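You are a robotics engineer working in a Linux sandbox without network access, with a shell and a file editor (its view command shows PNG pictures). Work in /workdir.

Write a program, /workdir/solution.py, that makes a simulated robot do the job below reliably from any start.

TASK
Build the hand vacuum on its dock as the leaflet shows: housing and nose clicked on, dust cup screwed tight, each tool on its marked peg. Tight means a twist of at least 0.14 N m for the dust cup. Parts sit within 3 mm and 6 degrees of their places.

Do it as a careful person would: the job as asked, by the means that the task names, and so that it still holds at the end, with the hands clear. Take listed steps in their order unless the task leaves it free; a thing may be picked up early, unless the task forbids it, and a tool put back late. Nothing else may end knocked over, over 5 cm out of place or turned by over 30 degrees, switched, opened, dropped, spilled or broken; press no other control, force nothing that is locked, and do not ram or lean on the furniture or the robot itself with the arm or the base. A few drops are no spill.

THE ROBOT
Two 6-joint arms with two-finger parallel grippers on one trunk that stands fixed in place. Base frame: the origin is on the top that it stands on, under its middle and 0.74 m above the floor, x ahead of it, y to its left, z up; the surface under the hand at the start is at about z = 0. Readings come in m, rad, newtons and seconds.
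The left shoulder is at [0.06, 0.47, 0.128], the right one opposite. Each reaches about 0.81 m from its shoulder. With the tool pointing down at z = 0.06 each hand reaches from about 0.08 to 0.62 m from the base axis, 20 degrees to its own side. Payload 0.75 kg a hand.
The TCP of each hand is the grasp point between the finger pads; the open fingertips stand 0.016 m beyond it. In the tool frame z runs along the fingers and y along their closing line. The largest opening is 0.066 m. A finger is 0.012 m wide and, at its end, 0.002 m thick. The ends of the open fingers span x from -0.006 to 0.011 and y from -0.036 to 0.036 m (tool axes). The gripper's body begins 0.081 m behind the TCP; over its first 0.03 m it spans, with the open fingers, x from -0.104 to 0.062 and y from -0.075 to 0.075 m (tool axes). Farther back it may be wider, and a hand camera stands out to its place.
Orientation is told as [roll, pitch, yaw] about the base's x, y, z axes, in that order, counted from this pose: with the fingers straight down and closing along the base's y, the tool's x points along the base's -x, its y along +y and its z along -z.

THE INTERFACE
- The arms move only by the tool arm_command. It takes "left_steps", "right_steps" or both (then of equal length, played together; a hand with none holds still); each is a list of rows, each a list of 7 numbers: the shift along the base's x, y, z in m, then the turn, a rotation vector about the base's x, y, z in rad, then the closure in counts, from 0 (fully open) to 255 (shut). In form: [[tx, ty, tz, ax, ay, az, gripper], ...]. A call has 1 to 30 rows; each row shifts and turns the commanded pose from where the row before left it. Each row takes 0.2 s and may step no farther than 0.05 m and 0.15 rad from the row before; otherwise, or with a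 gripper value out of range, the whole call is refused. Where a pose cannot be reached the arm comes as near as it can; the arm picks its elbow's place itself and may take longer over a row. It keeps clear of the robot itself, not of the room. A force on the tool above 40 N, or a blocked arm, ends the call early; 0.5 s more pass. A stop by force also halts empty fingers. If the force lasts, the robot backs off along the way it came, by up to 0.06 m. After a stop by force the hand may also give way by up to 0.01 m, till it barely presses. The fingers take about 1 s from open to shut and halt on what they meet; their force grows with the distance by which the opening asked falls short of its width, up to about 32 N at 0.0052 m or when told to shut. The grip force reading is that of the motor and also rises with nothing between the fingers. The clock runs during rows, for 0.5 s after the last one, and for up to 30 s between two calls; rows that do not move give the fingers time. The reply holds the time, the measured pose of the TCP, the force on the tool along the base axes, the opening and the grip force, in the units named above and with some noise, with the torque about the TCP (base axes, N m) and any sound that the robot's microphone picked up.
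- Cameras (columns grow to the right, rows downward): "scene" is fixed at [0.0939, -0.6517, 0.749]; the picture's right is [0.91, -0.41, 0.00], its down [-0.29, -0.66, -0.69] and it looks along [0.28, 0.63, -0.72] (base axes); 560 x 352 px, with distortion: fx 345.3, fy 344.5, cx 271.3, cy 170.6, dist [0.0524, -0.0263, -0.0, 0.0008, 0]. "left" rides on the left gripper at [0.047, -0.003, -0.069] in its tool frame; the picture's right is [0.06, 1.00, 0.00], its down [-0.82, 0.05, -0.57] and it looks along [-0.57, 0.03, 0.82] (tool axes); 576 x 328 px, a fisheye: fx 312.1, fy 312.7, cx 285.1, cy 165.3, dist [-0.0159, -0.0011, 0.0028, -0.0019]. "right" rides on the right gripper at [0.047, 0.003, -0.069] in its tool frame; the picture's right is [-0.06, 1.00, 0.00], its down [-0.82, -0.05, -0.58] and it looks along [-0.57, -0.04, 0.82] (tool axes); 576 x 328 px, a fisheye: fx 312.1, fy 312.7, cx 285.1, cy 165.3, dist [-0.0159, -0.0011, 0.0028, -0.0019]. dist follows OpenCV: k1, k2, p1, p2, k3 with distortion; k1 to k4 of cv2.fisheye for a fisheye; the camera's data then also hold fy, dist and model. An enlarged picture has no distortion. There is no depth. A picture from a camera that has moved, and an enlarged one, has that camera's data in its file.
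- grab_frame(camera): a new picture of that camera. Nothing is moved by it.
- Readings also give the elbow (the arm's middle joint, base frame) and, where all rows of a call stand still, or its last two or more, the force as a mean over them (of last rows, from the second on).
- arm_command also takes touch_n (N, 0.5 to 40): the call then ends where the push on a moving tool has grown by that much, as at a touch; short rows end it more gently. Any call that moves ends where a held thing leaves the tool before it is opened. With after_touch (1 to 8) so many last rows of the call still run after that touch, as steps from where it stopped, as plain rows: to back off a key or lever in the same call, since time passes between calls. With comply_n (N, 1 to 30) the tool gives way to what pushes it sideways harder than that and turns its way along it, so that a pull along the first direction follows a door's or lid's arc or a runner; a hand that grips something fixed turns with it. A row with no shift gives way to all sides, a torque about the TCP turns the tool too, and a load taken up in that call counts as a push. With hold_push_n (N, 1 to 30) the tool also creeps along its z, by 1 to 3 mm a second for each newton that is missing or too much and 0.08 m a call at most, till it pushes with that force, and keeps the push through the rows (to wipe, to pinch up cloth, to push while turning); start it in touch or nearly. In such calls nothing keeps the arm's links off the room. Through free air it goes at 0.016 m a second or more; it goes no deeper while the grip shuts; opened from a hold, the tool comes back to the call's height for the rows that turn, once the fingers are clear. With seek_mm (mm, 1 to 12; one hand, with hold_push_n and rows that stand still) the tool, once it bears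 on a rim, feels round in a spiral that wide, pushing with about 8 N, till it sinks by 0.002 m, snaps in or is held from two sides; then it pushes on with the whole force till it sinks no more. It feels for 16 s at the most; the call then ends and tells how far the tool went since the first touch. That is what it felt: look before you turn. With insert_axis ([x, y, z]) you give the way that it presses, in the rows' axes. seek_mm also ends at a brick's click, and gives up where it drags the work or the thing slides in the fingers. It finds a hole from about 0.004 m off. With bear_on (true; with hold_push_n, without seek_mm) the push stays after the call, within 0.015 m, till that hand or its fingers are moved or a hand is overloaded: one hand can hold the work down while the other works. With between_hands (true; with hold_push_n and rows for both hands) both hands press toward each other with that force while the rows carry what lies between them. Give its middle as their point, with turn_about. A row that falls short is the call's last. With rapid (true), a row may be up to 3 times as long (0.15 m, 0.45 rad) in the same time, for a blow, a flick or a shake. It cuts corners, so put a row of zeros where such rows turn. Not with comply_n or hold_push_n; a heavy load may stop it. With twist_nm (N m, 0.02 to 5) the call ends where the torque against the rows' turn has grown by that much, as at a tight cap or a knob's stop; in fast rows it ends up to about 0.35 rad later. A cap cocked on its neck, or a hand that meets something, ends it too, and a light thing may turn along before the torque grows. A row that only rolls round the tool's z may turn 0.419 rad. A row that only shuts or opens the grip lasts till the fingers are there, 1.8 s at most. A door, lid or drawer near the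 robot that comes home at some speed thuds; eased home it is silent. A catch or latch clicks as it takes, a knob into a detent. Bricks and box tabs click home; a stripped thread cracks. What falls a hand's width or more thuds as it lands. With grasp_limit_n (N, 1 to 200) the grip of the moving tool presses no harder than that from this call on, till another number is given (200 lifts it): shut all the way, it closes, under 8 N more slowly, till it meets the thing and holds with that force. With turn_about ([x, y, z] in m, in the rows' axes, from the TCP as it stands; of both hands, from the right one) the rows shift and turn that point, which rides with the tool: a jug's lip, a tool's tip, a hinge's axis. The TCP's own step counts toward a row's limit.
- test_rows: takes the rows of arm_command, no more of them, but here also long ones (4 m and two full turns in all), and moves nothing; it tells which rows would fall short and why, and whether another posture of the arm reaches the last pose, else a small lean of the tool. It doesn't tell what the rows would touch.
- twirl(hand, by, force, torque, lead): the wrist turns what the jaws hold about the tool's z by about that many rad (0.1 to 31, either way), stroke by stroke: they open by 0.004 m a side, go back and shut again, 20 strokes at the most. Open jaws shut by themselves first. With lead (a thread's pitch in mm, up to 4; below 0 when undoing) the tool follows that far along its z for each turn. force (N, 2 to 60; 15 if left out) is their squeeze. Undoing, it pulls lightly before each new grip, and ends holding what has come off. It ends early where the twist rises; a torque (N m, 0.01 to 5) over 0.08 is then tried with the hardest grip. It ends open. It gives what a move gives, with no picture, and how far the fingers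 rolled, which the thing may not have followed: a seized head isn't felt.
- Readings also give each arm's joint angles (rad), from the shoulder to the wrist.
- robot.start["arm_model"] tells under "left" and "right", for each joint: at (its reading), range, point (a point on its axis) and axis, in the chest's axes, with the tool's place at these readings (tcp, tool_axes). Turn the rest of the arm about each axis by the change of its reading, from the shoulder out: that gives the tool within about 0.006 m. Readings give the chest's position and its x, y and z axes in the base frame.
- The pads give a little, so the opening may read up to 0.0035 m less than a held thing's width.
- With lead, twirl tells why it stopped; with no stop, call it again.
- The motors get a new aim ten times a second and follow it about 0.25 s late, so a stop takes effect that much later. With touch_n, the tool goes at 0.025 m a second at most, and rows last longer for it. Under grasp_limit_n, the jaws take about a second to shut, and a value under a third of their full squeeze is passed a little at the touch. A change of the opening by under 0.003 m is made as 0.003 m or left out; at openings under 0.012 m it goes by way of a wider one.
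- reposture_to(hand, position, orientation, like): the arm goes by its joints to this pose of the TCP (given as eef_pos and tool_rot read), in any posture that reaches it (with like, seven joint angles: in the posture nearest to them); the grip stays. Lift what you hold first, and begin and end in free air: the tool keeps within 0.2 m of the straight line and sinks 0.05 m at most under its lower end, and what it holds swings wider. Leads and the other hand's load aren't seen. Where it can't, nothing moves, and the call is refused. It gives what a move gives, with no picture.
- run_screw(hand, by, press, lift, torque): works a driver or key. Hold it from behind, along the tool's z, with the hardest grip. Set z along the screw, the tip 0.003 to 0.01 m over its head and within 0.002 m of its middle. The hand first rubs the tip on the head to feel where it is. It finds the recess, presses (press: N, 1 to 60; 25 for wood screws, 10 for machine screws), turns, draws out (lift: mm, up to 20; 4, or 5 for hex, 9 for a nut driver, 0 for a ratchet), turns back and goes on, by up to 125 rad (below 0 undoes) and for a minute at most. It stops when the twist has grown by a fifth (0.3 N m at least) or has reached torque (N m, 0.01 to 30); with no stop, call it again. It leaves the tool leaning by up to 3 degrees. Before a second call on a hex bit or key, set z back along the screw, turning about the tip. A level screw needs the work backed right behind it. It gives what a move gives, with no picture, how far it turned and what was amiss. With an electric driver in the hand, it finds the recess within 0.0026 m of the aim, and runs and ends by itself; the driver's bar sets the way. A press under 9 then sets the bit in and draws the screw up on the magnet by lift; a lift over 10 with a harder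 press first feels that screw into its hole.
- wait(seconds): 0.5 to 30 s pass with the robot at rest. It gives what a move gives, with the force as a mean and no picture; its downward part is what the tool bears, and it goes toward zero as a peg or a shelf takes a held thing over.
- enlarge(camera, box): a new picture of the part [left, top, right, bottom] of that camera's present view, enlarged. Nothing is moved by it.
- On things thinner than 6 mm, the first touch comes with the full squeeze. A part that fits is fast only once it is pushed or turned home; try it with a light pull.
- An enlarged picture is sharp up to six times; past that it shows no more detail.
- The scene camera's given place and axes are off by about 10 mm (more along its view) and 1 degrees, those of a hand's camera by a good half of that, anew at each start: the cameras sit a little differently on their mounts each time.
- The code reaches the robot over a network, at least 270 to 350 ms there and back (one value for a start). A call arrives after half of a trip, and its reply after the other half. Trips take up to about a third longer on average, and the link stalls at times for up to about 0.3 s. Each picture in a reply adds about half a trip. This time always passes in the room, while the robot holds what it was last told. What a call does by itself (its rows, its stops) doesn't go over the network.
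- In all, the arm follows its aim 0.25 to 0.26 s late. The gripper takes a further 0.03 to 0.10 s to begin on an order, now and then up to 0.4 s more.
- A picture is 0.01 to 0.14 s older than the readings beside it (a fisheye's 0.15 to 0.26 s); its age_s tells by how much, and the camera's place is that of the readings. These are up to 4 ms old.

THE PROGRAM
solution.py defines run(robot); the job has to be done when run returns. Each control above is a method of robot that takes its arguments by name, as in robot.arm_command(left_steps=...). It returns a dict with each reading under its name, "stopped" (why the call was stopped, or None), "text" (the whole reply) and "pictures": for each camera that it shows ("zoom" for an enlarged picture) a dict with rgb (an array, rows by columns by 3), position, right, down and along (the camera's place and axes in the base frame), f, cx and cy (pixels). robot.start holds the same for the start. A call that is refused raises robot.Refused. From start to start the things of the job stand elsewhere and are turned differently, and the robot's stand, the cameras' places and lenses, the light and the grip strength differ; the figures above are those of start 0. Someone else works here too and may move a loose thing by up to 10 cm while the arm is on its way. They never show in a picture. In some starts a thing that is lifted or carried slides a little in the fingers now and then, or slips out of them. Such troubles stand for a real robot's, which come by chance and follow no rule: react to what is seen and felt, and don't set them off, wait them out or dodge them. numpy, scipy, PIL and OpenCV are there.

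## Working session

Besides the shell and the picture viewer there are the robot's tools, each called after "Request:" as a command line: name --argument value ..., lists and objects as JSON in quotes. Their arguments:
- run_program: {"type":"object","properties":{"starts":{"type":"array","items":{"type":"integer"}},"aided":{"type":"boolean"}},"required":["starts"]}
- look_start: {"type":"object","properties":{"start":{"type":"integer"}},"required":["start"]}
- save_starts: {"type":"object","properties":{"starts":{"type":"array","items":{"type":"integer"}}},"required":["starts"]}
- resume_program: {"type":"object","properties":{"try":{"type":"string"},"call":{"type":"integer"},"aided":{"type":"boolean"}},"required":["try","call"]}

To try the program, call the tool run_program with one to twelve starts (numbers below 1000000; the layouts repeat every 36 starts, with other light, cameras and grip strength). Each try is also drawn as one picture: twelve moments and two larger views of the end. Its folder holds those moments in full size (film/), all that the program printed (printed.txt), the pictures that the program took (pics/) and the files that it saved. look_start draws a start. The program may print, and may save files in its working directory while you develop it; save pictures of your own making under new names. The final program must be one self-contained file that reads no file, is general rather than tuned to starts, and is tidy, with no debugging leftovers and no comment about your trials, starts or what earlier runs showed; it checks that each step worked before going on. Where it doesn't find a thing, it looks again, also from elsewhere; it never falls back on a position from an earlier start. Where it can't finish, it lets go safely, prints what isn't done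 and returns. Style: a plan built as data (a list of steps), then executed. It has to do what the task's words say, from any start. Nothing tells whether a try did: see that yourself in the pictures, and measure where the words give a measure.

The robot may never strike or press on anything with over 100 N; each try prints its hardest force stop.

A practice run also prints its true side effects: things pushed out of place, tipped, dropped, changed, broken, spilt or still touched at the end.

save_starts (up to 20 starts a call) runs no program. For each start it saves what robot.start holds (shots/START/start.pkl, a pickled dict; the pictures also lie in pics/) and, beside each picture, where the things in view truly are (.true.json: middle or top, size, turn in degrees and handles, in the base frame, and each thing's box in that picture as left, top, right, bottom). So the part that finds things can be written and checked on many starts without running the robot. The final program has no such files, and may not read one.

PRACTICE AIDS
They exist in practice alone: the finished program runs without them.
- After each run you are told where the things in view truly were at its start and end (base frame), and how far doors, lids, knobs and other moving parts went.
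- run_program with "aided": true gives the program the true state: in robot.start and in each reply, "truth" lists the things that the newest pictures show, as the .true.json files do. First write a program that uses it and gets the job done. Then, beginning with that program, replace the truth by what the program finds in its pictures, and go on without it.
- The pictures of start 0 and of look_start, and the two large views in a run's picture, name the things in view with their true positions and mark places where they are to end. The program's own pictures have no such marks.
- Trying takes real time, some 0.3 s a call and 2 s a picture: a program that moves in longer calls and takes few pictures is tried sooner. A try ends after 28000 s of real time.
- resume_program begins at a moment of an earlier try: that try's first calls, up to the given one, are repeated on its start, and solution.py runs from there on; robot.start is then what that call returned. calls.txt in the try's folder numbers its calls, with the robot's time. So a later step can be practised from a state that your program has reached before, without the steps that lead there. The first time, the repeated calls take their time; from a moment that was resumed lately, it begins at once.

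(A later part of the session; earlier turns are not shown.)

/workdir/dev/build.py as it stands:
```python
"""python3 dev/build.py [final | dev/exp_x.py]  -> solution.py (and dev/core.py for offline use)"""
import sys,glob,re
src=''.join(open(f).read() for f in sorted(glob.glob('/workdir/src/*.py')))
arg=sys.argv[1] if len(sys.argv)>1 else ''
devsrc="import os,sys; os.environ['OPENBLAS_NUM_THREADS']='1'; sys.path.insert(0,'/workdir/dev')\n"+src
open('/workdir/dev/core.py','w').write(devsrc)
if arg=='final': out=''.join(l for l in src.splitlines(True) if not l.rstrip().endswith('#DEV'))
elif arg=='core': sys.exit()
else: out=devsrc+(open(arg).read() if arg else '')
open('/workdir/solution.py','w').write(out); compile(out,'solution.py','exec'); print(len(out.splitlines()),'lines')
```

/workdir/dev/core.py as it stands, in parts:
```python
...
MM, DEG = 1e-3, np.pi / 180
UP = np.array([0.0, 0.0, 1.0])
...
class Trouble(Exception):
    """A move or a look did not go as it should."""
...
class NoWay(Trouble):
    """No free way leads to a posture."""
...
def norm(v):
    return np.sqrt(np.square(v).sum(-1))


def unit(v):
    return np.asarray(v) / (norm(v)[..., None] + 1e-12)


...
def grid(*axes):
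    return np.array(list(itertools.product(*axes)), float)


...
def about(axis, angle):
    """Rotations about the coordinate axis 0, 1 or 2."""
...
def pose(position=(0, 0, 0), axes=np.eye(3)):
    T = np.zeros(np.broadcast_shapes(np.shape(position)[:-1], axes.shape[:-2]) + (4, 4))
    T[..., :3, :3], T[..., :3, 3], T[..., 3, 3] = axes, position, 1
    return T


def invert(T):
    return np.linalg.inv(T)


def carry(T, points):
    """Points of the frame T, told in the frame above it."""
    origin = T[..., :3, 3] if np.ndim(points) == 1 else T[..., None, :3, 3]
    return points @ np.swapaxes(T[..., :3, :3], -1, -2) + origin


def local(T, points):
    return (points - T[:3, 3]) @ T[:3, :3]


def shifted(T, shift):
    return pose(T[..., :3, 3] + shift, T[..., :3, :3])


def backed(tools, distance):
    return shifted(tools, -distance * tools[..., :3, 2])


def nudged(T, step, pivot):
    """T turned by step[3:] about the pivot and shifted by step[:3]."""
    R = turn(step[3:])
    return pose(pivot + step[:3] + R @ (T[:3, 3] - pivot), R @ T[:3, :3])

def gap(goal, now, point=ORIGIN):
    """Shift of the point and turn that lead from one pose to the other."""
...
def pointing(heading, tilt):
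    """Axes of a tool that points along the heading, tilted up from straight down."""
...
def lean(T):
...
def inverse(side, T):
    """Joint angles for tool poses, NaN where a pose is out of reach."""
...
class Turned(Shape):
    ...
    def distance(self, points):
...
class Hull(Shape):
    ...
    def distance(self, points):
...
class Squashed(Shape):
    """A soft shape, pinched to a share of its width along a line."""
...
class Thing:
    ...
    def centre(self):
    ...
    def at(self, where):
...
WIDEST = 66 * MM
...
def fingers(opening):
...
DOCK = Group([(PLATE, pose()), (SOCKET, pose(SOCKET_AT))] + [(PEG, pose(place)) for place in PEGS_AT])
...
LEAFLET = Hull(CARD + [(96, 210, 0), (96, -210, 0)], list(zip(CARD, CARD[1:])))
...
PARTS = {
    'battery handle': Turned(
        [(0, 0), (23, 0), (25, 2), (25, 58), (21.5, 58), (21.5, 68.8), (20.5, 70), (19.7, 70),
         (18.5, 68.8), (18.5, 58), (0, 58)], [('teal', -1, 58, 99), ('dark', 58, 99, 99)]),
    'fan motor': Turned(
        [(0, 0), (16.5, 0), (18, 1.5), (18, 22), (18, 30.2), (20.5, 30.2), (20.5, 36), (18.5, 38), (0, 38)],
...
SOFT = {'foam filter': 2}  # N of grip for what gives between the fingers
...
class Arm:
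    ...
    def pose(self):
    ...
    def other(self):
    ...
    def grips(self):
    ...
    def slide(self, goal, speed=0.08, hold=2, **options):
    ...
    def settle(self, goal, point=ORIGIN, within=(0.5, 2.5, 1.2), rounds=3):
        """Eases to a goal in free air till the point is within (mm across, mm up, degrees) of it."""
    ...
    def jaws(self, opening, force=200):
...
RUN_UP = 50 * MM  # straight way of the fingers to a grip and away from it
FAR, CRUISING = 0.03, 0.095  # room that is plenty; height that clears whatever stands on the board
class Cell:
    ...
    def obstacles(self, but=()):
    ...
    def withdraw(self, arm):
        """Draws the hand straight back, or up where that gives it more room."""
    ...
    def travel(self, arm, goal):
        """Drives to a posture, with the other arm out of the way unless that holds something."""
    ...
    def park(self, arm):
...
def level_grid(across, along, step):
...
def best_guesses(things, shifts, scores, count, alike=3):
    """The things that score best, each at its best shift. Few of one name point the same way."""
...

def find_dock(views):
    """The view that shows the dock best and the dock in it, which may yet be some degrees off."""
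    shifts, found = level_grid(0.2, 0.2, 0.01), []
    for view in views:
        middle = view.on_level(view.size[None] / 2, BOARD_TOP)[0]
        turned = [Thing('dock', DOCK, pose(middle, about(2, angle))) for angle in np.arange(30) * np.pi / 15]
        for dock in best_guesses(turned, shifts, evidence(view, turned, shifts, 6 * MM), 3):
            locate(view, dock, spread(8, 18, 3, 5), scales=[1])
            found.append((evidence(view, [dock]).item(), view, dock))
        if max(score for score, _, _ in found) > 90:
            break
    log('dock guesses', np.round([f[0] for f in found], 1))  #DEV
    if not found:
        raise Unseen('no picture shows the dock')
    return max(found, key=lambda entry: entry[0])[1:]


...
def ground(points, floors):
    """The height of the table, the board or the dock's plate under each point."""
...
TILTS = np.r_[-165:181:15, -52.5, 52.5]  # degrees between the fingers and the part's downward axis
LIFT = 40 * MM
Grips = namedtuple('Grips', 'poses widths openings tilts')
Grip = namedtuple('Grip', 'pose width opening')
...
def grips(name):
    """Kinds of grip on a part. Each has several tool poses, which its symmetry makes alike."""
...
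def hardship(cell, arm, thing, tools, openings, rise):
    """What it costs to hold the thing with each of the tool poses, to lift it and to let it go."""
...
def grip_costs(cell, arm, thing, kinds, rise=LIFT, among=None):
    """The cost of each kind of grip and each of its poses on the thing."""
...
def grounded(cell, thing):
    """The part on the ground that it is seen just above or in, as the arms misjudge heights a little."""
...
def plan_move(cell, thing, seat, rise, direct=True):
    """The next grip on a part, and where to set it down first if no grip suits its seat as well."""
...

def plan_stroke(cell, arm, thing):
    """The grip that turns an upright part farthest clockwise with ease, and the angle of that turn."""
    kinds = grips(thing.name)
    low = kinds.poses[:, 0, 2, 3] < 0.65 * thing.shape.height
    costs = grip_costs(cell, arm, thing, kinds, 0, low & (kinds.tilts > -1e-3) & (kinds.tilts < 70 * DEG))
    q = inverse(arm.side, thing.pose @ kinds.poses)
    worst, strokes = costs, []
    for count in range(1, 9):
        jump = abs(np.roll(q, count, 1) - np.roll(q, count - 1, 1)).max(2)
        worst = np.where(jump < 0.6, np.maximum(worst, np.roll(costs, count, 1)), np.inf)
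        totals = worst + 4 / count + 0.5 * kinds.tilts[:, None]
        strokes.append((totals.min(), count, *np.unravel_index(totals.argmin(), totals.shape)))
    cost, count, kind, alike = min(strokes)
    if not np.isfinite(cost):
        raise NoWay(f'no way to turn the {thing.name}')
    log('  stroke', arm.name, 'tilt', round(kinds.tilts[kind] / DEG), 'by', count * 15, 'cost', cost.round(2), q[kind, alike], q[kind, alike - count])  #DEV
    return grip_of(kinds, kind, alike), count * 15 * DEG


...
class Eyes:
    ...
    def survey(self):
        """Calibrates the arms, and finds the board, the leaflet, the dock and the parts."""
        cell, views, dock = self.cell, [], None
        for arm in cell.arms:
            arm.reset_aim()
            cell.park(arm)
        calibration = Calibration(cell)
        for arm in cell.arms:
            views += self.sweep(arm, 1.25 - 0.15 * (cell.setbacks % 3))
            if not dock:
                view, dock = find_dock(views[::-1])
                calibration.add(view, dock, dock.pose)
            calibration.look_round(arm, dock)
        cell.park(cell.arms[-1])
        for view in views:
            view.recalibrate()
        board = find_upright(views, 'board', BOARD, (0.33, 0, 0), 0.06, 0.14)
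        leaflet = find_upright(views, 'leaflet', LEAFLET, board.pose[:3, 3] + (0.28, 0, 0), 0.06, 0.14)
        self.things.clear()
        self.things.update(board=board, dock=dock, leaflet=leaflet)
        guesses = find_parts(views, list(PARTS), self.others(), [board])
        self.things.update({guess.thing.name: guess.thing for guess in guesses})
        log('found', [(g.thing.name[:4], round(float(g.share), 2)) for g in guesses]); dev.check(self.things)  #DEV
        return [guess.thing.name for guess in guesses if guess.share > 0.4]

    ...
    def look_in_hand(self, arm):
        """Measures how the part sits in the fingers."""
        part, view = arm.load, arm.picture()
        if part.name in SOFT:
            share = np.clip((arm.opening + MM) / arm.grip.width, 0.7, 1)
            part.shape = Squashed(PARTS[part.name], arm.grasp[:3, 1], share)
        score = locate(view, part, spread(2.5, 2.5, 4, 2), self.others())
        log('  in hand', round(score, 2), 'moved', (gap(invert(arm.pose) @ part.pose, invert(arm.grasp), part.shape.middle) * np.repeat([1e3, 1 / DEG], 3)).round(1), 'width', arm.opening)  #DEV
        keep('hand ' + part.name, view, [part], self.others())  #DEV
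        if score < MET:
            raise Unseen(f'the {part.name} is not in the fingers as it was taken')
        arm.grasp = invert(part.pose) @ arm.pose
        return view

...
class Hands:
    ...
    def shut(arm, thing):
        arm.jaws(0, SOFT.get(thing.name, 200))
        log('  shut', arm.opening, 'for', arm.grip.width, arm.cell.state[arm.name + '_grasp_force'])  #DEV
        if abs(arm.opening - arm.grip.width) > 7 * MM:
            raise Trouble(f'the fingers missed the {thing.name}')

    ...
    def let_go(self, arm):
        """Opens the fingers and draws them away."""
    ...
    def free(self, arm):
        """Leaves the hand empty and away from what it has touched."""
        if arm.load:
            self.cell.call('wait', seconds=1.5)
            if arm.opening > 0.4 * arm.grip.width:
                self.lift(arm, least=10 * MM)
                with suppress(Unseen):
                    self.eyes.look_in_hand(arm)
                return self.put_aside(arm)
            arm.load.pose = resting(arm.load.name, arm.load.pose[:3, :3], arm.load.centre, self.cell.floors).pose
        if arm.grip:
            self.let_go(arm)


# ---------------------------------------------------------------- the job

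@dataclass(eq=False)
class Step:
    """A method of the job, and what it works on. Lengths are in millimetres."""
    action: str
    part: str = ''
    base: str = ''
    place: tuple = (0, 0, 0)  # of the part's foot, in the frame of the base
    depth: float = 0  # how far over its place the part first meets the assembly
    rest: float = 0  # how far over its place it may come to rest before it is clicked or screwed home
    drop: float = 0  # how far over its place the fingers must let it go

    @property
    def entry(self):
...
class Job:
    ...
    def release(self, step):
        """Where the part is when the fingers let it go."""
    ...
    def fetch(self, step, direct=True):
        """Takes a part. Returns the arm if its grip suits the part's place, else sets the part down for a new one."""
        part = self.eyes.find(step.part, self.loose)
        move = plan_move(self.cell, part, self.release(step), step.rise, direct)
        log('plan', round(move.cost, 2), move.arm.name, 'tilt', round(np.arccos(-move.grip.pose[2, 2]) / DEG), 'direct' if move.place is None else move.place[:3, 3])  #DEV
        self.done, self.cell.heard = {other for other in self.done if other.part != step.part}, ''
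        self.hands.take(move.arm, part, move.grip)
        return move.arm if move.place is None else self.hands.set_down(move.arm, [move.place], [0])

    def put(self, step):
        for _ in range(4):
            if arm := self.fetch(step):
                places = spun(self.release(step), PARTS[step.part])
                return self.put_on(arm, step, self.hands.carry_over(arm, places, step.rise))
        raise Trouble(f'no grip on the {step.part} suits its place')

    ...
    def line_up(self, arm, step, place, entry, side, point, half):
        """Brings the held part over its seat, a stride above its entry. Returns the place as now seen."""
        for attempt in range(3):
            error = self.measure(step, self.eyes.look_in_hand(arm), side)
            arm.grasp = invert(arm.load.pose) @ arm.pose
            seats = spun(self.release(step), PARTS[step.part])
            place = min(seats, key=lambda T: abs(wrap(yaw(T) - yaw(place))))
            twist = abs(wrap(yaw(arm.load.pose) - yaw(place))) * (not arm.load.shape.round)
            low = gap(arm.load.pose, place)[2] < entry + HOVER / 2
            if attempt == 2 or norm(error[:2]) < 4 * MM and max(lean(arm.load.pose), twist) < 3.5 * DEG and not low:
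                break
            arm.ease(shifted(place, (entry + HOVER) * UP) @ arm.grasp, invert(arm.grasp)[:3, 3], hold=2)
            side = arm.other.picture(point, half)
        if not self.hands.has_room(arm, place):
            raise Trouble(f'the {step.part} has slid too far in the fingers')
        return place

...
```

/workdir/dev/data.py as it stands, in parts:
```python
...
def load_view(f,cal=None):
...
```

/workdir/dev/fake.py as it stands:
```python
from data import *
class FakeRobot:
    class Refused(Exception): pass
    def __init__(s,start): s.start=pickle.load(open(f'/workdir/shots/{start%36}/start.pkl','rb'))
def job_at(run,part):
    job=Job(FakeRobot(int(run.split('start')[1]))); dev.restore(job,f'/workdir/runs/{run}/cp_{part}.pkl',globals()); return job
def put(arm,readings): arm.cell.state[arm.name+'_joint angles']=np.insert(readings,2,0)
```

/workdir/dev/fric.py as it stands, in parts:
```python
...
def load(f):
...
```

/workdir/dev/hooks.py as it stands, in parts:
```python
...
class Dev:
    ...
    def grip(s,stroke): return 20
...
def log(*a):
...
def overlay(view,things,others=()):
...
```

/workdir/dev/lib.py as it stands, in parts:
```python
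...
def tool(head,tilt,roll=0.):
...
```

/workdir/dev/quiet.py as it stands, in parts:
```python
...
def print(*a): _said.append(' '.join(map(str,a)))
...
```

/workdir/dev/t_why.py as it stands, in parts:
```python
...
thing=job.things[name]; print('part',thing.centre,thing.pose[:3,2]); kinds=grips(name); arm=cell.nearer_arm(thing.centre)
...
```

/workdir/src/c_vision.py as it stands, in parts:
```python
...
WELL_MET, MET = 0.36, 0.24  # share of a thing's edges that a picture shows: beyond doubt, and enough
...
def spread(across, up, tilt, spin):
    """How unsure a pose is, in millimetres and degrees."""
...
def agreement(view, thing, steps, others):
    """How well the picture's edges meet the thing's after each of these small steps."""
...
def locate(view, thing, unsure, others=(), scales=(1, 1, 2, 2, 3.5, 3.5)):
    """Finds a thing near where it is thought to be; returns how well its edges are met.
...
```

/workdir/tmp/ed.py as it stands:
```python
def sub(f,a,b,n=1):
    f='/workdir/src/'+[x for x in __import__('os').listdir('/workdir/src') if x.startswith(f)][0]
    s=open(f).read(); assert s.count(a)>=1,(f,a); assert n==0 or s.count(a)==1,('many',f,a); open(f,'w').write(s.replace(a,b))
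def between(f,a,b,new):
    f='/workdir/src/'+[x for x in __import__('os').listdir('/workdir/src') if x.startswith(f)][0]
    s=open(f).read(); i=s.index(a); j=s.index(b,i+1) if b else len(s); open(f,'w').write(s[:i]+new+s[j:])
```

```bash
cd /workdir; a=$(grep -A1 "in hand 0.19" runs/022_start115/log.txt | grep -o "v[0-9]*_hand[a-z_]*" | head -1); b=$(grep -A1 "in hand 0.07" runs/022_start115/log.txt | grep -o "v[0-9]*_hand[a-z_]*"| head -1); c=$(grep -A1 "in hand 0.09" runs/022_start143/log.txt | grep -o "v[0-9]*_hand[a-z_]*"| head -1); echo $a $b $c; python3 dev/mont.py 3 420 runs/022_start115/$a.jpg runs/022_start115/$b.jpg runs/022_start143/$c.jpg; F='follow\|kept\|checkpoint\|  spot\|stops so far\|settle\|   at \|!! reset\|  fit'; for s in 115 143; do grep -v "$F" runs/022_start$s/log.txt | grep -A6 "TROUBLE.*as it was" | cut -c1-130 | sed 's/  */ /g'; done
```

```text
v082_hand_dust_cup v138_hand_wide_nozzle v052_hand_motor_housing
 259 551 111 ##### TROUBLE the dust cup is not in the fingers as it was taken
 262 556 112 in hand 0.19 moved [ 6.1 -0.5 21.8 -3.4 -4.3 7.2] width 0.0478
 262 556 112 over 2.13
 264 564 113 in hand 0.15 moved [ 6.6 1.9 17.2 2. -6.7 -7.7] width 0.0478
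 266 569 113 sink 4.5 off [-1.3 0.2 3.7 -0. 0.2 -0.3] [-0.3 0.07 0.42 0.04 0.06 -0.02]
 267 571 113 sink -6.0 off [-2. 1.7 -0.3 0.7 0.5 0.3] [-6.11 1.19 10. -0.11 0.16 -0.05]
 275 585 114 dock again [[0.52 0.56]] [-0.3 0.8 -1.7 0. -0.1 0. ]
--
 525 1090 151 ##### TROUBLE the wide nozzle is not in the fingers as it was taken
 528 1095 152 in hand 0.07 moved [ 2.1 -1.2 -4.2 -5.4 18.8 5.5] width 0.0244
 528 1095 152 over 3.07
 531 1104 152 in hand 0.09 moved [-18.8 5.8 6.2 10. 12.7 22. ] width 0.024
 533 1109 152 sink 4.5 off [-0.2 -0.7 7. 0. 0.3 -0.1] [-0.08 2.42 0.72 0.04 -0.01 0.03]
 534 1111 152 sink -6.0 off [ 0.2 -3.1 3.9 -0.7 -0.4 -0.7] [-0.92 1.69 5.61 0.02 -0.05 0.05]
 544 1133 154 dock again [[0.59 0.51]] [ 0.1 -0.2 -0. -0.1 0.1 0. ]
 135 304 112 ##### TROUBLE the motor housing is not in the fingers as it was taken
 138 310 113 in hand 0.07 moved [-8.1 -1.3 7.2 0.5 -0.7 2.3] width 0.0483
 138 310 113 over 4.06
 140 317 114 in hand 0.08 moved [-8.1 -1.1 5.2 -0.1 -5.8 2.2] width 0.0483
 142 323 115 sink 4.5 off [-10.4 -17.1 20.9 -3.1 0.3 -0.6] [-8.4 -7.07 20.24 0.14 0.22 0.11]
 143 325 115 sink -6.0 off [-10.1 -19. 11.1 -3.3 -0.1 -0.5] [-7.47 -8.02 19.23 0.12 0.17 0.12]
 152 343 116 dock again [[0.55 0.53]] [-0.5 0.6 -3.8 0.1 0.3 -0. ]
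```

View /workdir/tmp/a.png

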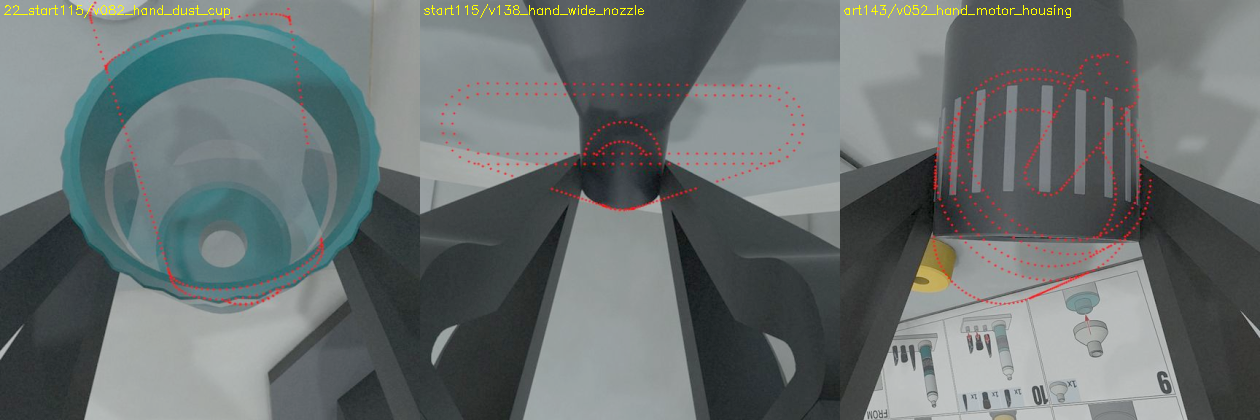

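```bash
cd /workdir/tmp; cat > f6.py <<'EOF'
from ed import *
sub('g',"def find_dock(views):",'''def swings(view, tool, thing, others):
    """The likeliest poses of a held part that may have swung round the line between the fingers."""
    shifts = grid(np.arange(-12, 13, 3), [0], np.arange(-12, 13, 3)) @ tool[:3, :3].T * MM
    tries = [thing.at(nudged(thing.pose, np.r_[0, 0, 0, angle * tool[:3, 1]], carry(tool, 6 * MM * UP)))
             for angle in np.arange(-140, 141, 7) * DEG]
    scores = [agreement(view, swung, np.c_[shifts, 0 * shifts], others) for swung in tries]
    return best_guesses(tries, shifts, np.array(scores), 5, alike=2)


def find_dock(views):''')
EOF
python3 f6.py; cd ..; python3 dev/build.py core; cd dev; cat > t_swing.py <<'EOF'
from data import *
import re,time,sys
ims=[]
for R in sorted(glob.glob('/workdir/runs/'+sys.argv[1])):
    L=open(R+'/log.txt').read()
    for sc,w,name in re.findall(r'in hand ([\d.]+) moved .*? width ([\d.]+)\n.*?kept (v\d+_hand\w+)',L):
        if float(sc)>=0.36: continue
        v=load_view(R+'/'+name+'.pkl'); n,P=list(v.d['things'].items())[0]; tool=[T for a,T,_ in v.d['hands'] if a==v.d['arm']][0]; sh=PARTS[n]
        if n in SOFT: sh=Squashed(sh,P[:3,:3].T@tool[:3,1],np.clip((float(w)+MM)/0.037,0.7,1))
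        others=[Thing(k,dict(PARTS,dock=DOCK,leaflet=LEAFLET)[k],T) for k,T in v.d['world'].items() if k in PARTS and k!=n]
        t=Thing(n,sh,P); t0=time.process_time()
        # undo the sideways part of a failed fit
        g=invert(tool)@P; z=unit(g[:3,2]*(1,0,1)); t.pose=tool@nudged(g,np.r_[0,-t.at(g).centre[1],0,np.cross(g[:3,2],z)],t.at(g).centre)
        o=[(round(float(locate(v,s,spread(2.5,2.5,4,2),others,scales=[1])),2),round(np.degrees(np.arccos(np.clip(s.pose[:3,2]@P[:3,2],-1,1)))),s) for s in swings(v,tool,t,others)]
        o.sort(key=lambda e:-e[0]); print(R[-3:],name[:16],sc,[e[:2] for e in o[:4]],'%.1fs'%(time.process_time()-t0))
        if o[0][0]>float(sc)+0.06: ims.append(cv2.resize(overlay(v,[o[0][2]]),(260,260)))
ims+=[np.zeros((260,260,3),np.uint8)]*(-len(ims)%6)
if ims: cv2.imwrite('/workdir/tmp/a.png',np.vstack([np.hstack(ims[i:i+6]) for i in range(0,len(ims),6)]))
EOF
python3 t_swing.py '0[12][27]_start*' | cut -c1-120
```

```text
Traceback (most recent call last):
  File "/workdir/dev/t_swing.py", line 5, in <module>
    L=open(R+'/log.txt').read()
      ~~~~^^^^^^^^^^^^^^
FileNotFoundError: [Errno 2] No such file or directory: '/workdir/runs/012_start4/log.txt'
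```

```bash
cd /workdir/dev; sed -i "s#for R in sorted(glob.glob('/workdir/runs/'+sys.argv\[1\])):#for R in sorted(sum((glob.glob('/workdir/runs/%s_start*'%a) for a in sys.argv[1:]),[])):#" t_swing.py; python3 t_swing.py 017 022 | cut -c1-120
```

```text
t73 v130_hand_dustin 0.34 [(0.34, 0), (0.34, 0), (0.12, 128), (0.11, 106)] 0.6s
t73 v131_hand_dustin 0.3 [(0.3, 0), (0.3, 0), (0.11, 128), (0.11, 129)] 0.7s
t74 v109_hand_nose_c 0.35 [(0.35, 0), (0.11, 33), (0.11, 73), (0.1, 126)] 0.6s
t76 v113_hand_nose_c 0.34 [(0.34, 0), (0.33, 0), (0.1, 94), (0.07, 128)] 0.6s
t76 v114_hand_nose_c 0.33 [(0.33, 0), (0.13, 21), (0.1, 12), (0.1, 141)] 0.7s
t79 v066_hand_foam_f 0.22 [(0.22, 1), (0.17, 54), (0.15, 57), (0.14, 130)] 0.6s
t79 v067_hand_foam_f 0.18 [(0.46, 121), (0.46, 121), (0.23, 7), (0.15, 43)] 0.6s
t79 v122_hand_nose_c 0.33 [(0.33, 0), (0.33, 0), (0.1, 54), (0.08, 53)] 0.7s
t86 v114_hand_dustin 0.27 [(0.22, 0), (0.2, 0), (0.12, 19), (0.1, 98)] 0.6s
t86 v115_hand_dustin 0.27 [(0.27, 0), (0.27, 0), (0.11, 122), (0.11, 108)] 0.4s
t86 v123_hand_wide_n 0.35 [(0.36, 39), (0.35, 0), (0.35, 0), (0.35, 136)] 0.3s
113 v114_hand_nose_c 0.31 [(0.31, 0), (0.31, 0), (0.14, 148), (0.1, 136)] 0.4s
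113 v115_hand_nose_c 0.35 [(0.34, 0), (0.34, 0), (0.09, 41), (0.06, 113)] 0.4s
113 v133_hand_dustin 0.34 [(0.33, 0), (0.27, 2), (0.14, 42), (0.13, 127)] 0.4s
113 v134_hand_dustin 0.32 [(0.32, 0), (0.32, 0), (0.12, 128), (0.12, 128)] 0.4s
114 v100_hand_nose_c 0.35 [(0.35, 0), (0.34, 0), (0.11, 36), (0.06, 111)] 0.5s
114 v101_hand_nose_c 0.35 [(0.35, 0), (0.35, 0), (0.1, 40), (0.1, 41)] 0.6s
114 v120_hand_dustin 0.33 [(0.33, 0), (0.33, 0), (0.12, 110), (0.11, 127)] 0.7s
115 v082_hand_dust_c 0.19 [(0.21, 11), (0.16, 54), (0.13, 36), (0.09, 52)] 0.7s
115 v083_hand_dust_c 0.19 [(0.22, 56), (0.22, 9), (0.21, 124), (0.1, 128)] 0.8s
115 v084_hand_dust_c 0.15 [(0.39, 58), (0.18, 122), (0.16, 7), (0.15, 59)] 0.8s
115 v138_hand_wide_n 0.07 [(0.58, 51), (0.58, 51), (0.19, 90), (0.14, 103)] 0.5s
115 v139_hand_wide_n 0.07 [(0.57, 52), (0.49, 53), (0.18, 15), (0.15, 91)] 0.5s
115 v140_hand_wide_n 0.09 [(0.22, 128), (0.21, 128), (0.15, 139), (0.15, 139)] 0.5s
115 v168_hand_wide_n 0.34 [(0.35, 138), (0.34, 0), (0.34, 0), (0.32, 42)] 0.5s
115 v169_hand_wide_n 0.34 [(0.35, 42), (0.34, 42), (0.34, 0), (0.31, 0)] 0.6s
133 v142_hand_wide_n 0.35 [(0.39, 26), (0.38, 154), (0.36, 0), (0.23, 113)] 0.6s
134 v135_hand_dustin 0.34 [(0.34, 0), (0.34, 0), (0.12, 128), (0.11, 130)] 0.7s
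135 v120_hand_dustin 0.34 [(0.34, 0), (0.33, 0), (0.18, 51), (0.12, 125)] 0.7s
136 v048_hand_motor_ 0.35 [(0.34, 0), (0.34, 0), (0.1, 77), (0.08, 101)] 0.7s
137 v103_hand_nose_c 0.34 [(0.18, 1), (0.18, 1), (0.1, 38), (0.09, 44)] 0.6s
137 v104_hand_nose_c 0.33 [(0.32, 0), (0.32, 0), (0.1, 40), (0.09, 127)] 0.7s
137 v122_hand_dustin 0.35 [(0.34, 0), (0.34, 0), (0.12, 47), (0.11, 105)] 0.6s
137 v123_hand_dustin 0.29 [(0.29, 0), (0.29, 0), (0.11, 124), (0.1, 126)] 0.7s
137 v126_hand_dustin 0.32 [(0.32, 0), (0.32, 0), (0.11, 34), (0.1, 105)] 0.7s
140 v049_hand_motor_ 0.35 [(0.35, 0), (0.35, 0), (0.08, 97), (0.08, 98)] 0.6s
143 v052_hand_motor_ 0.09 [(0.27, 110), (0.27, 110), (0.09, 19), (0.08, 13)] 0.5s
143 v053_hand_motor_ 0.07 [(0.3, 127), (0.27, 122), (0.12, 96), (0.1, 27)] 0.5s
143 v054_hand_motor_ 0.08 [(0.33, 130), (0.3, 129), (0.16, 74), (0.09, 95)] 0.5s
143 v115_hand_nose_c 0.3 [(0.3, 0), (0.3, 0), (0.07, 127), (0.07, 56)] 0.4s
143 v116_hand_nose_c 0.35 [(0.35, 0), (0.35, 0), (0.11, 42), (0.1, 55)] 0.4s
```

View /workdir/tmp/a.png

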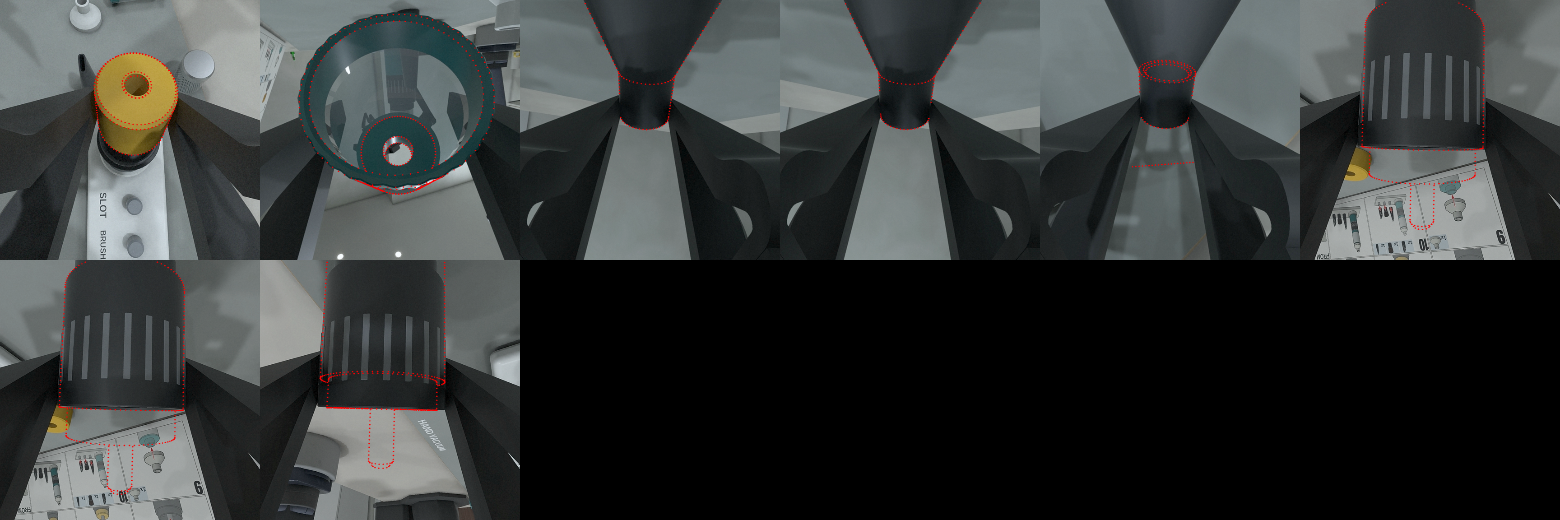

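```bash
cd /workdir/dev; python3 - <<'EOF'
s=open('t_swing.py').read()
s=s.replace("for sc,w,name in re.findall(r'in hand ([\\d.]+) moved .*? width","for sc,mv,w,name in re.findall(r'in hand ([\\d.]+) moved \\[(.*?)\\] width")
i=s.index("        g=invert(tool)@P"); j=s.index("        o=[(round")
s=s[:i]+"        g=invert(tool)@P; m=np.array(mv.split(),float)*np.repeat([MM,DEG],3); t.pose=P=tool@nudged(g,-m,t.at(g).centre)\n"+s[j:]
s=s.replace("if float(sc)>=0.36: continue","if float(sc)>=0.27: continue")
open('t_swing.py','w').write(s)
EOF
python3 t_swing.py 017 022 | cut -c1-120
```

```text
t79 v066_hand_foam_f 0.22 [(0.23, 46), (0.22, 133), (0.21, 132), (0.18, 8)] 0.5s
t79 v067_hand_foam_f 0.18 [(0.21, 47), (0.2, 134), (0.2, 135), (0.15, 6)] 0.5s
115 v082_hand_dust_c 0.19 [(0.43, 51), (0.43, 51), (0.21, 129), (0.21, 129)] 0.8s
115 v083_hand_dust_c 0.19 [(0.45, 51), (0.45, 51), (0.21, 129), (0.21, 129)] 0.8s
115 v084_hand_dust_c 0.15 [(0.4, 51), (0.39, 51), (0.18, 129), (0.16, 128)] 0.9s
115 v138_hand_wide_n 0.07 [(0.59, 34), (0.59, 34), (0.19, 73), (0.15, 86)] 0.5s
115 v139_hand_wide_n 0.07 [(0.58, 34), (0.58, 34), (0.13, 85), (0.12, 85)] 0.5s
115 v140_hand_wide_n 0.09 [(0.67, 34), (0.66, 34), (0.17, 104), (0.15, 107)] 0.5s
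143 v052_hand_motor_ 0.09 [(0.27, 128), (0.13, 73), (0.13, 73), (0.13, 113)] 0.9s
143 v053_hand_motor_ 0.07 [(0.27, 125), (0.15, 68), (0.14, 113), (0.1, 27)] 0.8s
143 v054_hand_motor_ 0.08 [(0.31, 123), (0.3, 123), (0.13, 65), (0.1, 100)] 0.7s
```

```bash
cd /workdir/tmp; cat > f7.py <<'EOF'
from ed import *
sub('g',"grid(np.arange(-12, 13, 3), [0], np.arange(-12, 13, 3)) @","grid(np.arange(-20, 21, 2.5), [0], np.arange(-20, 21, 2.5)) @")
sub('g',"np.arange(-140, 141, 7) * DEG]","np.arange(-96, 97, 6) * DEG]")
EOF
python3 f7.py; cd ..; python3 dev/build.py core; cd dev; sed -i "s/        o=\[(round(float(locate/        t.shape=Squashed(PARTS[n],P[:3,:3].T@tool[:3,1],np.clip((float(w)+MM)\/0.037,0.7,1)) if n in SOFT else sh\n        o=[(round(float(locate/" t_swing.py; python3 t_swing.py 017 022 | cut -c1-120
```

```text
t79 v066_hand_foam_f 0.22 [(0.25, 50), (0.24, 46), (0.23, 46), (0.15, 8)] 0.4s
t79 v067_hand_foam_f 0.18 [(0.23, 46), (0.23, 48), (0.2, 10), (0.19, 54)] 0.5s
115 v082_hand_dust_c 0.19 [(0.43, 51), (0.43, 51), (0.17, 78), (0.17, 78)] 0.8s
115 v083_hand_dust_c 0.19 [(0.45, 51), (0.45, 51), (0.15, 79), (0.15, 79)] 0.8s
115 v084_hand_dust_c 0.15 [(0.39, 51), (0.39, 51), (0.15, 78), (0.14, 77)] 0.8s
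115 v138_hand_wide_n 0.07 [(0.58, 34), (0.58, 34), (0.2, 73), (0.14, 89)] 0.4s
115 v139_hand_wide_n 0.07 [(0.58, 34), (0.51, 34), (0.19, 73), (0.16, 104)] 0.5s
115 v140_hand_wide_n 0.09 [(0.66, 34), (0.65, 34), (0.19, 73), (0.13, 73)] 0.4s
143 v052_hand_motor_ 0.09 [(0.13, 73), (0.13, 75), (0.12, 107), (0.09, 18)] 0.6s
143 v053_hand_motor_ 0.07 [(0.14, 70), (0.13, 69), (0.1, 26), (0.09, 27)] 0.6s
143 v054_hand_motor_ 0.08 [(0.46, 56), (0.1, 75), (0.08, 34), (0.08, 46)] 0.6s
```

```bash
cd /workdir/tmp; cat > f8.py <<'EOF'
from ed import *
sub('g',"""    scores = [agreement(view, swung, np.c_[shifts, 0 * shifts], others) for swung in tries]
    return best_guesses(tries, shifts, np.array(scores), 5, alike=2)
""","""    scores = np.array([agreement(view, swung, np.c_[shifts, 0 * shifts], others) for swung in tries])
    return best_guesses(tries, shifts, scores - 1.5 * np.median(scores, 1, keepdims=True), 12, alike=4)
""")
EOF
python3 f8.py; cd ..; python3 dev/build.py core; cd dev; python3 t_swing.py 017 022 | cut -c1-120
```

```text
t79 v066_hand_foam_f 0.22 [(0.24, 46), (0.24, 48), (0.23, 49), (0.2, 63)] 1.3s
t79 v067_hand_foam_f 0.18 [(0.23, 49), (0.23, 48), (0.23, 46), (0.22, 50)] 1.2s
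115 v082_hand_dust_c 0.19 [(0.43, 51), (0.43, 51), (0.22, 9), (0.21, 53)] 2.0s
115 v083_hand_dust_c 0.19 [(0.45, 51), (0.45, 51), (0.22, 9), (0.17, 78)] 1.9s
115 v084_hand_dust_c 0.15 [(0.39, 51), (0.39, 51), (0.15, 78), (0.15, 75)] 1.7s
115 v138_hand_wide_n 0.07 [(0.58, 34), (0.58, 34), (0.57, 34), (0.54, 34)] 0.7s
115 v139_hand_wide_n 0.07 [(0.58, 34), (0.58, 34), (0.51, 34), (0.4, 42)] 0.7s
115 v140_hand_wide_n 0.09 [(0.66, 34), (0.66, 34), (0.66, 34), (0.65, 34)] 0.7s
143 v052_hand_motor_ 0.09 [(0.48, 54), (0.14, 73), (0.14, 73), (0.13, 73)] 1.1s
143 v053_hand_motor_ 0.07 [(0.48, 57), (0.14, 68), (0.13, 73), (0.09, 27)] 1.2s
143 v054_hand_motor_ 0.08 [(0.55, 56), (0.55, 56), (0.52, 56), (0.16, 80)] 1.1s
```

```bash
cd /workdir/tmp; cat > f9.py <<'EOF'
from ed import *
between('i',"        score = locate(view, part, spread(2.5, 2.5, 4, 2), self.others())","        log('  in hand'","""        taken, unsure, others = part.at(part.pose), spread(2.5, 2.5, 4, 2), self.others()
        score = locate(view, part, unsure, others)
        for swung in swings(view, arm.pose, taken, others) if score < WELL_MET else ():
            own = locate(view, swung, unsure, others, scales=[1])
            if own > max(score + 0.1, WELL_MET):
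                part.pose, score = swung.pose, own
""")
sub('i',"return [guess.thing.name for guess in guesses if guess.share > 0.4]","return [thing.name for thing, _, share in guesses if share > 0.4 and ground(thing.centre, [board])]")
sub('i','''"""Calibrates the arms, and finds the board, the leaflet, the dock and the parts."""''','''"""Calibrates the arms, and finds the board, the leaflet, the dock and the parts. Names those beyond doubt."""''')
sub('k',"""            arm.grasp = invert(arm.load.pose) @ arm.pose
            seats""","""            arm.grasp = invert(arm.load.pose) @ arm.pose
            if lean(arm.load.pose) > 15 * DEG:
                raise Trouble(f'the {step.part} has swung round in the fingers')
            seats""")
sub('j',"if abs(arm.opening - arm.grip.width) > 7 * MM:","if abs(arm.opening - arm.grip.width) > (14 if thing.name in SOFT else 7) * MM:")
sub('h',"def plan_stroke(",'''def plan_shove(cell, thing):
    """An arm, and the poses between which its shut fingers push a part to where it can be taken."""
    corners, others = carry(thing.pose, thing.shape.corners), cell.obstacles([thing.name, 'board'])
    axes = pointing(*grid(np.arange(0, 360, 30), (0, 20, 40)).T * DEG)
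    shoves, shut = [], np.full(len(axes), 4 * MM)
    for way, lead in itertools.product(about(2, np.arange(16) * np.pi / 8)[..., 0], (9 * MM, 18 * MM)):
        tip = thing.centre + way * (((corners - thing.centre) @ way).min() - lead)
        tip[2] = ground(tip + level_grid(0.01, 0.01, 0.01), [cell.things['board'], cell.things['dock']]).max() + 6 * MM
        moved = corners + np.linspace(0, SHOVE, 6)[:, None, None] * way
        rooms = np.min([other.shape.distance(local(other.pose, moved)).min(1) for other in others], 0)
        if not corners[:, 2].min() < tip[2] < corners[:, 2].max() - 4 * MM or rooms.min() < min(rooms[0], 0) - 4 * MM:
            continue
        goal = grounded(cell, thing.at(shifted(thing.pose, SHOVE * way)))
        after = min(6, *(grip_costs(cell, arm, goal, grips(thing.name)).min() for arm in cell.arms))
        after += 5 * norm(goal.centre - cell.things['board'].centre) - 40 * min(rooms[-1], FAR)
        starts = backed(pose(tip, axes), 16 * MM)
        for arm in cell.arms:
            costs = hardship(cell, arm, Thing('', thing.shape, thing.pose), starts, shut, 0)
            for share in (0.3, 0.6, 1):
                costs += hardship(cell, arm, thing, shifted(starts, share * (SHOVE + lead) * way), shut, 0) / 3
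            start = starts[costs.argmin()]
            shoves.append((costs.min() + after, arm, start, shifted(start, (SHOVE + lead) * way)))
    cost, *shove = min(shoves, key=lambda shove: shove[0], default=[np.inf])
    if not np.isfinite(cost):
        raise NoWay(f'no grip on the {thing.name}, and no way to push it')
    log('shove', round(cost, 2), shove[0].name, shove[1][:3, 3], shove[2][:3, 3], shove[1][:3, 2])  #DEV
    return shove


def plan_stroke(''')
sub('h',"LIFT = 40 * MM\n","LIFT, SHOVE = 40 * MM, 50 * MM\n")
between('j',"        if arm.grip:\n            self.let_go(arm)",None,'''        if arm.grip:
            self.let_go(arm)
        elif arm.opening < 15 * MM:
            self.cell.withdraw(arm)
            arm.jaws(WIDEST)

    def shove(self, thing):
        """Pushes a part out of a spot where no grip reaches it."""
        arm, start, end = plan_shove(self.cell, thing)
        self.cell.park(arm)
        arm.jaws(4 * MM)
        self.cell.travel(arm, inverse(arm.side, backed(start, RUN_UP)))
        arm.slide(start, 0.05, touch_n=15)
        arm.settle(start, within=(2, 1.5, 3), rounds=2)
        arm.slide(end, 0.025, touch_n=15)
        thing.pose = shifted(thing.pose, SHOVE * unit(gap(end, start)[:3]))
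        self.free(arm)
''')
sub('k',"""        move = plan_move(self.cell, part, self.release(step), step.rise, direct)
""","""        try:
            move = plan_move(self.cell, part, self.release(step), step.rise, direct)
        except NoWay:
            return self.hands.shove(part)
""")
sub('k',"for _ in range(4):\n            if arm :=","for _ in range(5):\n            if arm :=")
EOF
python3 f9.py; cd ..; python3 dev/build.py core; cd dev; python3 smoke.py | tail -3; cat > t_shove.py <<'EOF'
from fake import *
import sys,time
run,tag,name=sys.argv[1:4]
job=job_at(run,tag); cell=job.cell; cell.state=dict(cell.state); cell.setbacks=0
for a in cell.arms:
    put(a,inverse(a.side, pose((0.27, 0.42 * a.side, 0.3), pointing(-0.3 * a.side, 0.2)))-a.offsets)
t=job.things[name]; print(t.centre,t.pose[:3,2]); t0=time.process_time(); plan_shove(cell,t); print(time.process_time()-t0)
EOF
ls ../runs/022_start110/cp_put_slot*; grep "checkpoint put_slot" ../runs/022_start110/log.txt; python3 t_shove.py 022_start110 $(basename $(ls ../runs/022_start110/cp_put_slot* | tail -1) .pkl | sed 's/cp_//') 'slot nozzle'; python3 t_why.py 022_start110 $(basename $(ls ../runs/022_start110/cp_put_slot* | tail -1) .pkl | sed 's/cp_//') 'slot nozzle'
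```

```text
UNDEFINED place in top
UNDEFINED step in top
fingers 0.71; dock 0.54; take_slot_nozzle 0.61; hand_slot_nozzle 0.56; hand_foam_filter 0.31; 
../runs/022_start110/cp_put_slot_nozzle.pkl
../runs/022_start110/cp_put_slot_nozzle_3.pkl
../runs/022_start110/cp_put_slot_nozzle_4.pkl
../runs/022_start110/cp_put_slot_nozzle_5.pkl
 501  1050  150 checkpoint put_slot_nozzle call 501
 548  1152  174 checkpoint put_slot_nozzle_3 call 548
 568  1212  188 checkpoint put_slot_nozzle_4 call 568
 580  1246  199 checkpoint put_slot_nozzle_5 call 580
[ 0.4651 -0.0547  0.0217] [ 0.9967 -0.0058 -0.0805]
part [ 0.4651 -0.0547  0.0217] [ 0.9967 -0.0058 -0.0805]
-0.0056 board w 0.026 tilt -135 slant 0.58 table 0.0038
-0.0057 board w 0.026 tilt 150 slant -0.58 table 0.0030
-0.0058 board w 0.026 tilt 150 slant -0.58 table 0.0011
-0.0058 dock w 0.026 tilt -135 slant 0.35 table 0.0050
-0.0059 board w 0.024 tilt 150 slant -0.58 table -0.0005
-0.0059 board w 0.024 tilt 135 slant -0.58 table -0.0012
-0.0059 board w 0.024 tilt -135 slant 0.58 table -0.0002
-0.0059 board w 0.026 tilt 135 slant -0.58 table 0.0028Traceback (most recent call last):
  File "/workdir/dev/t_shove.py", line 7, in <module>
    t=job.things[name]; print(t.centre,t.pose[:3,2]); t0=time.process_time(); plan_shove(cell,t); print(time.process_time()-t0)
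                                                                              ~~~~~~~~~~^^^^^^^^
  File "/workdir/dev/core.py", line 1686, in plan_shove
    raise NoWay(f'no grip on the {thing.name}, and no way to push it')
core.NoWay: no grip on the slot nozzle, and no way to push it
```

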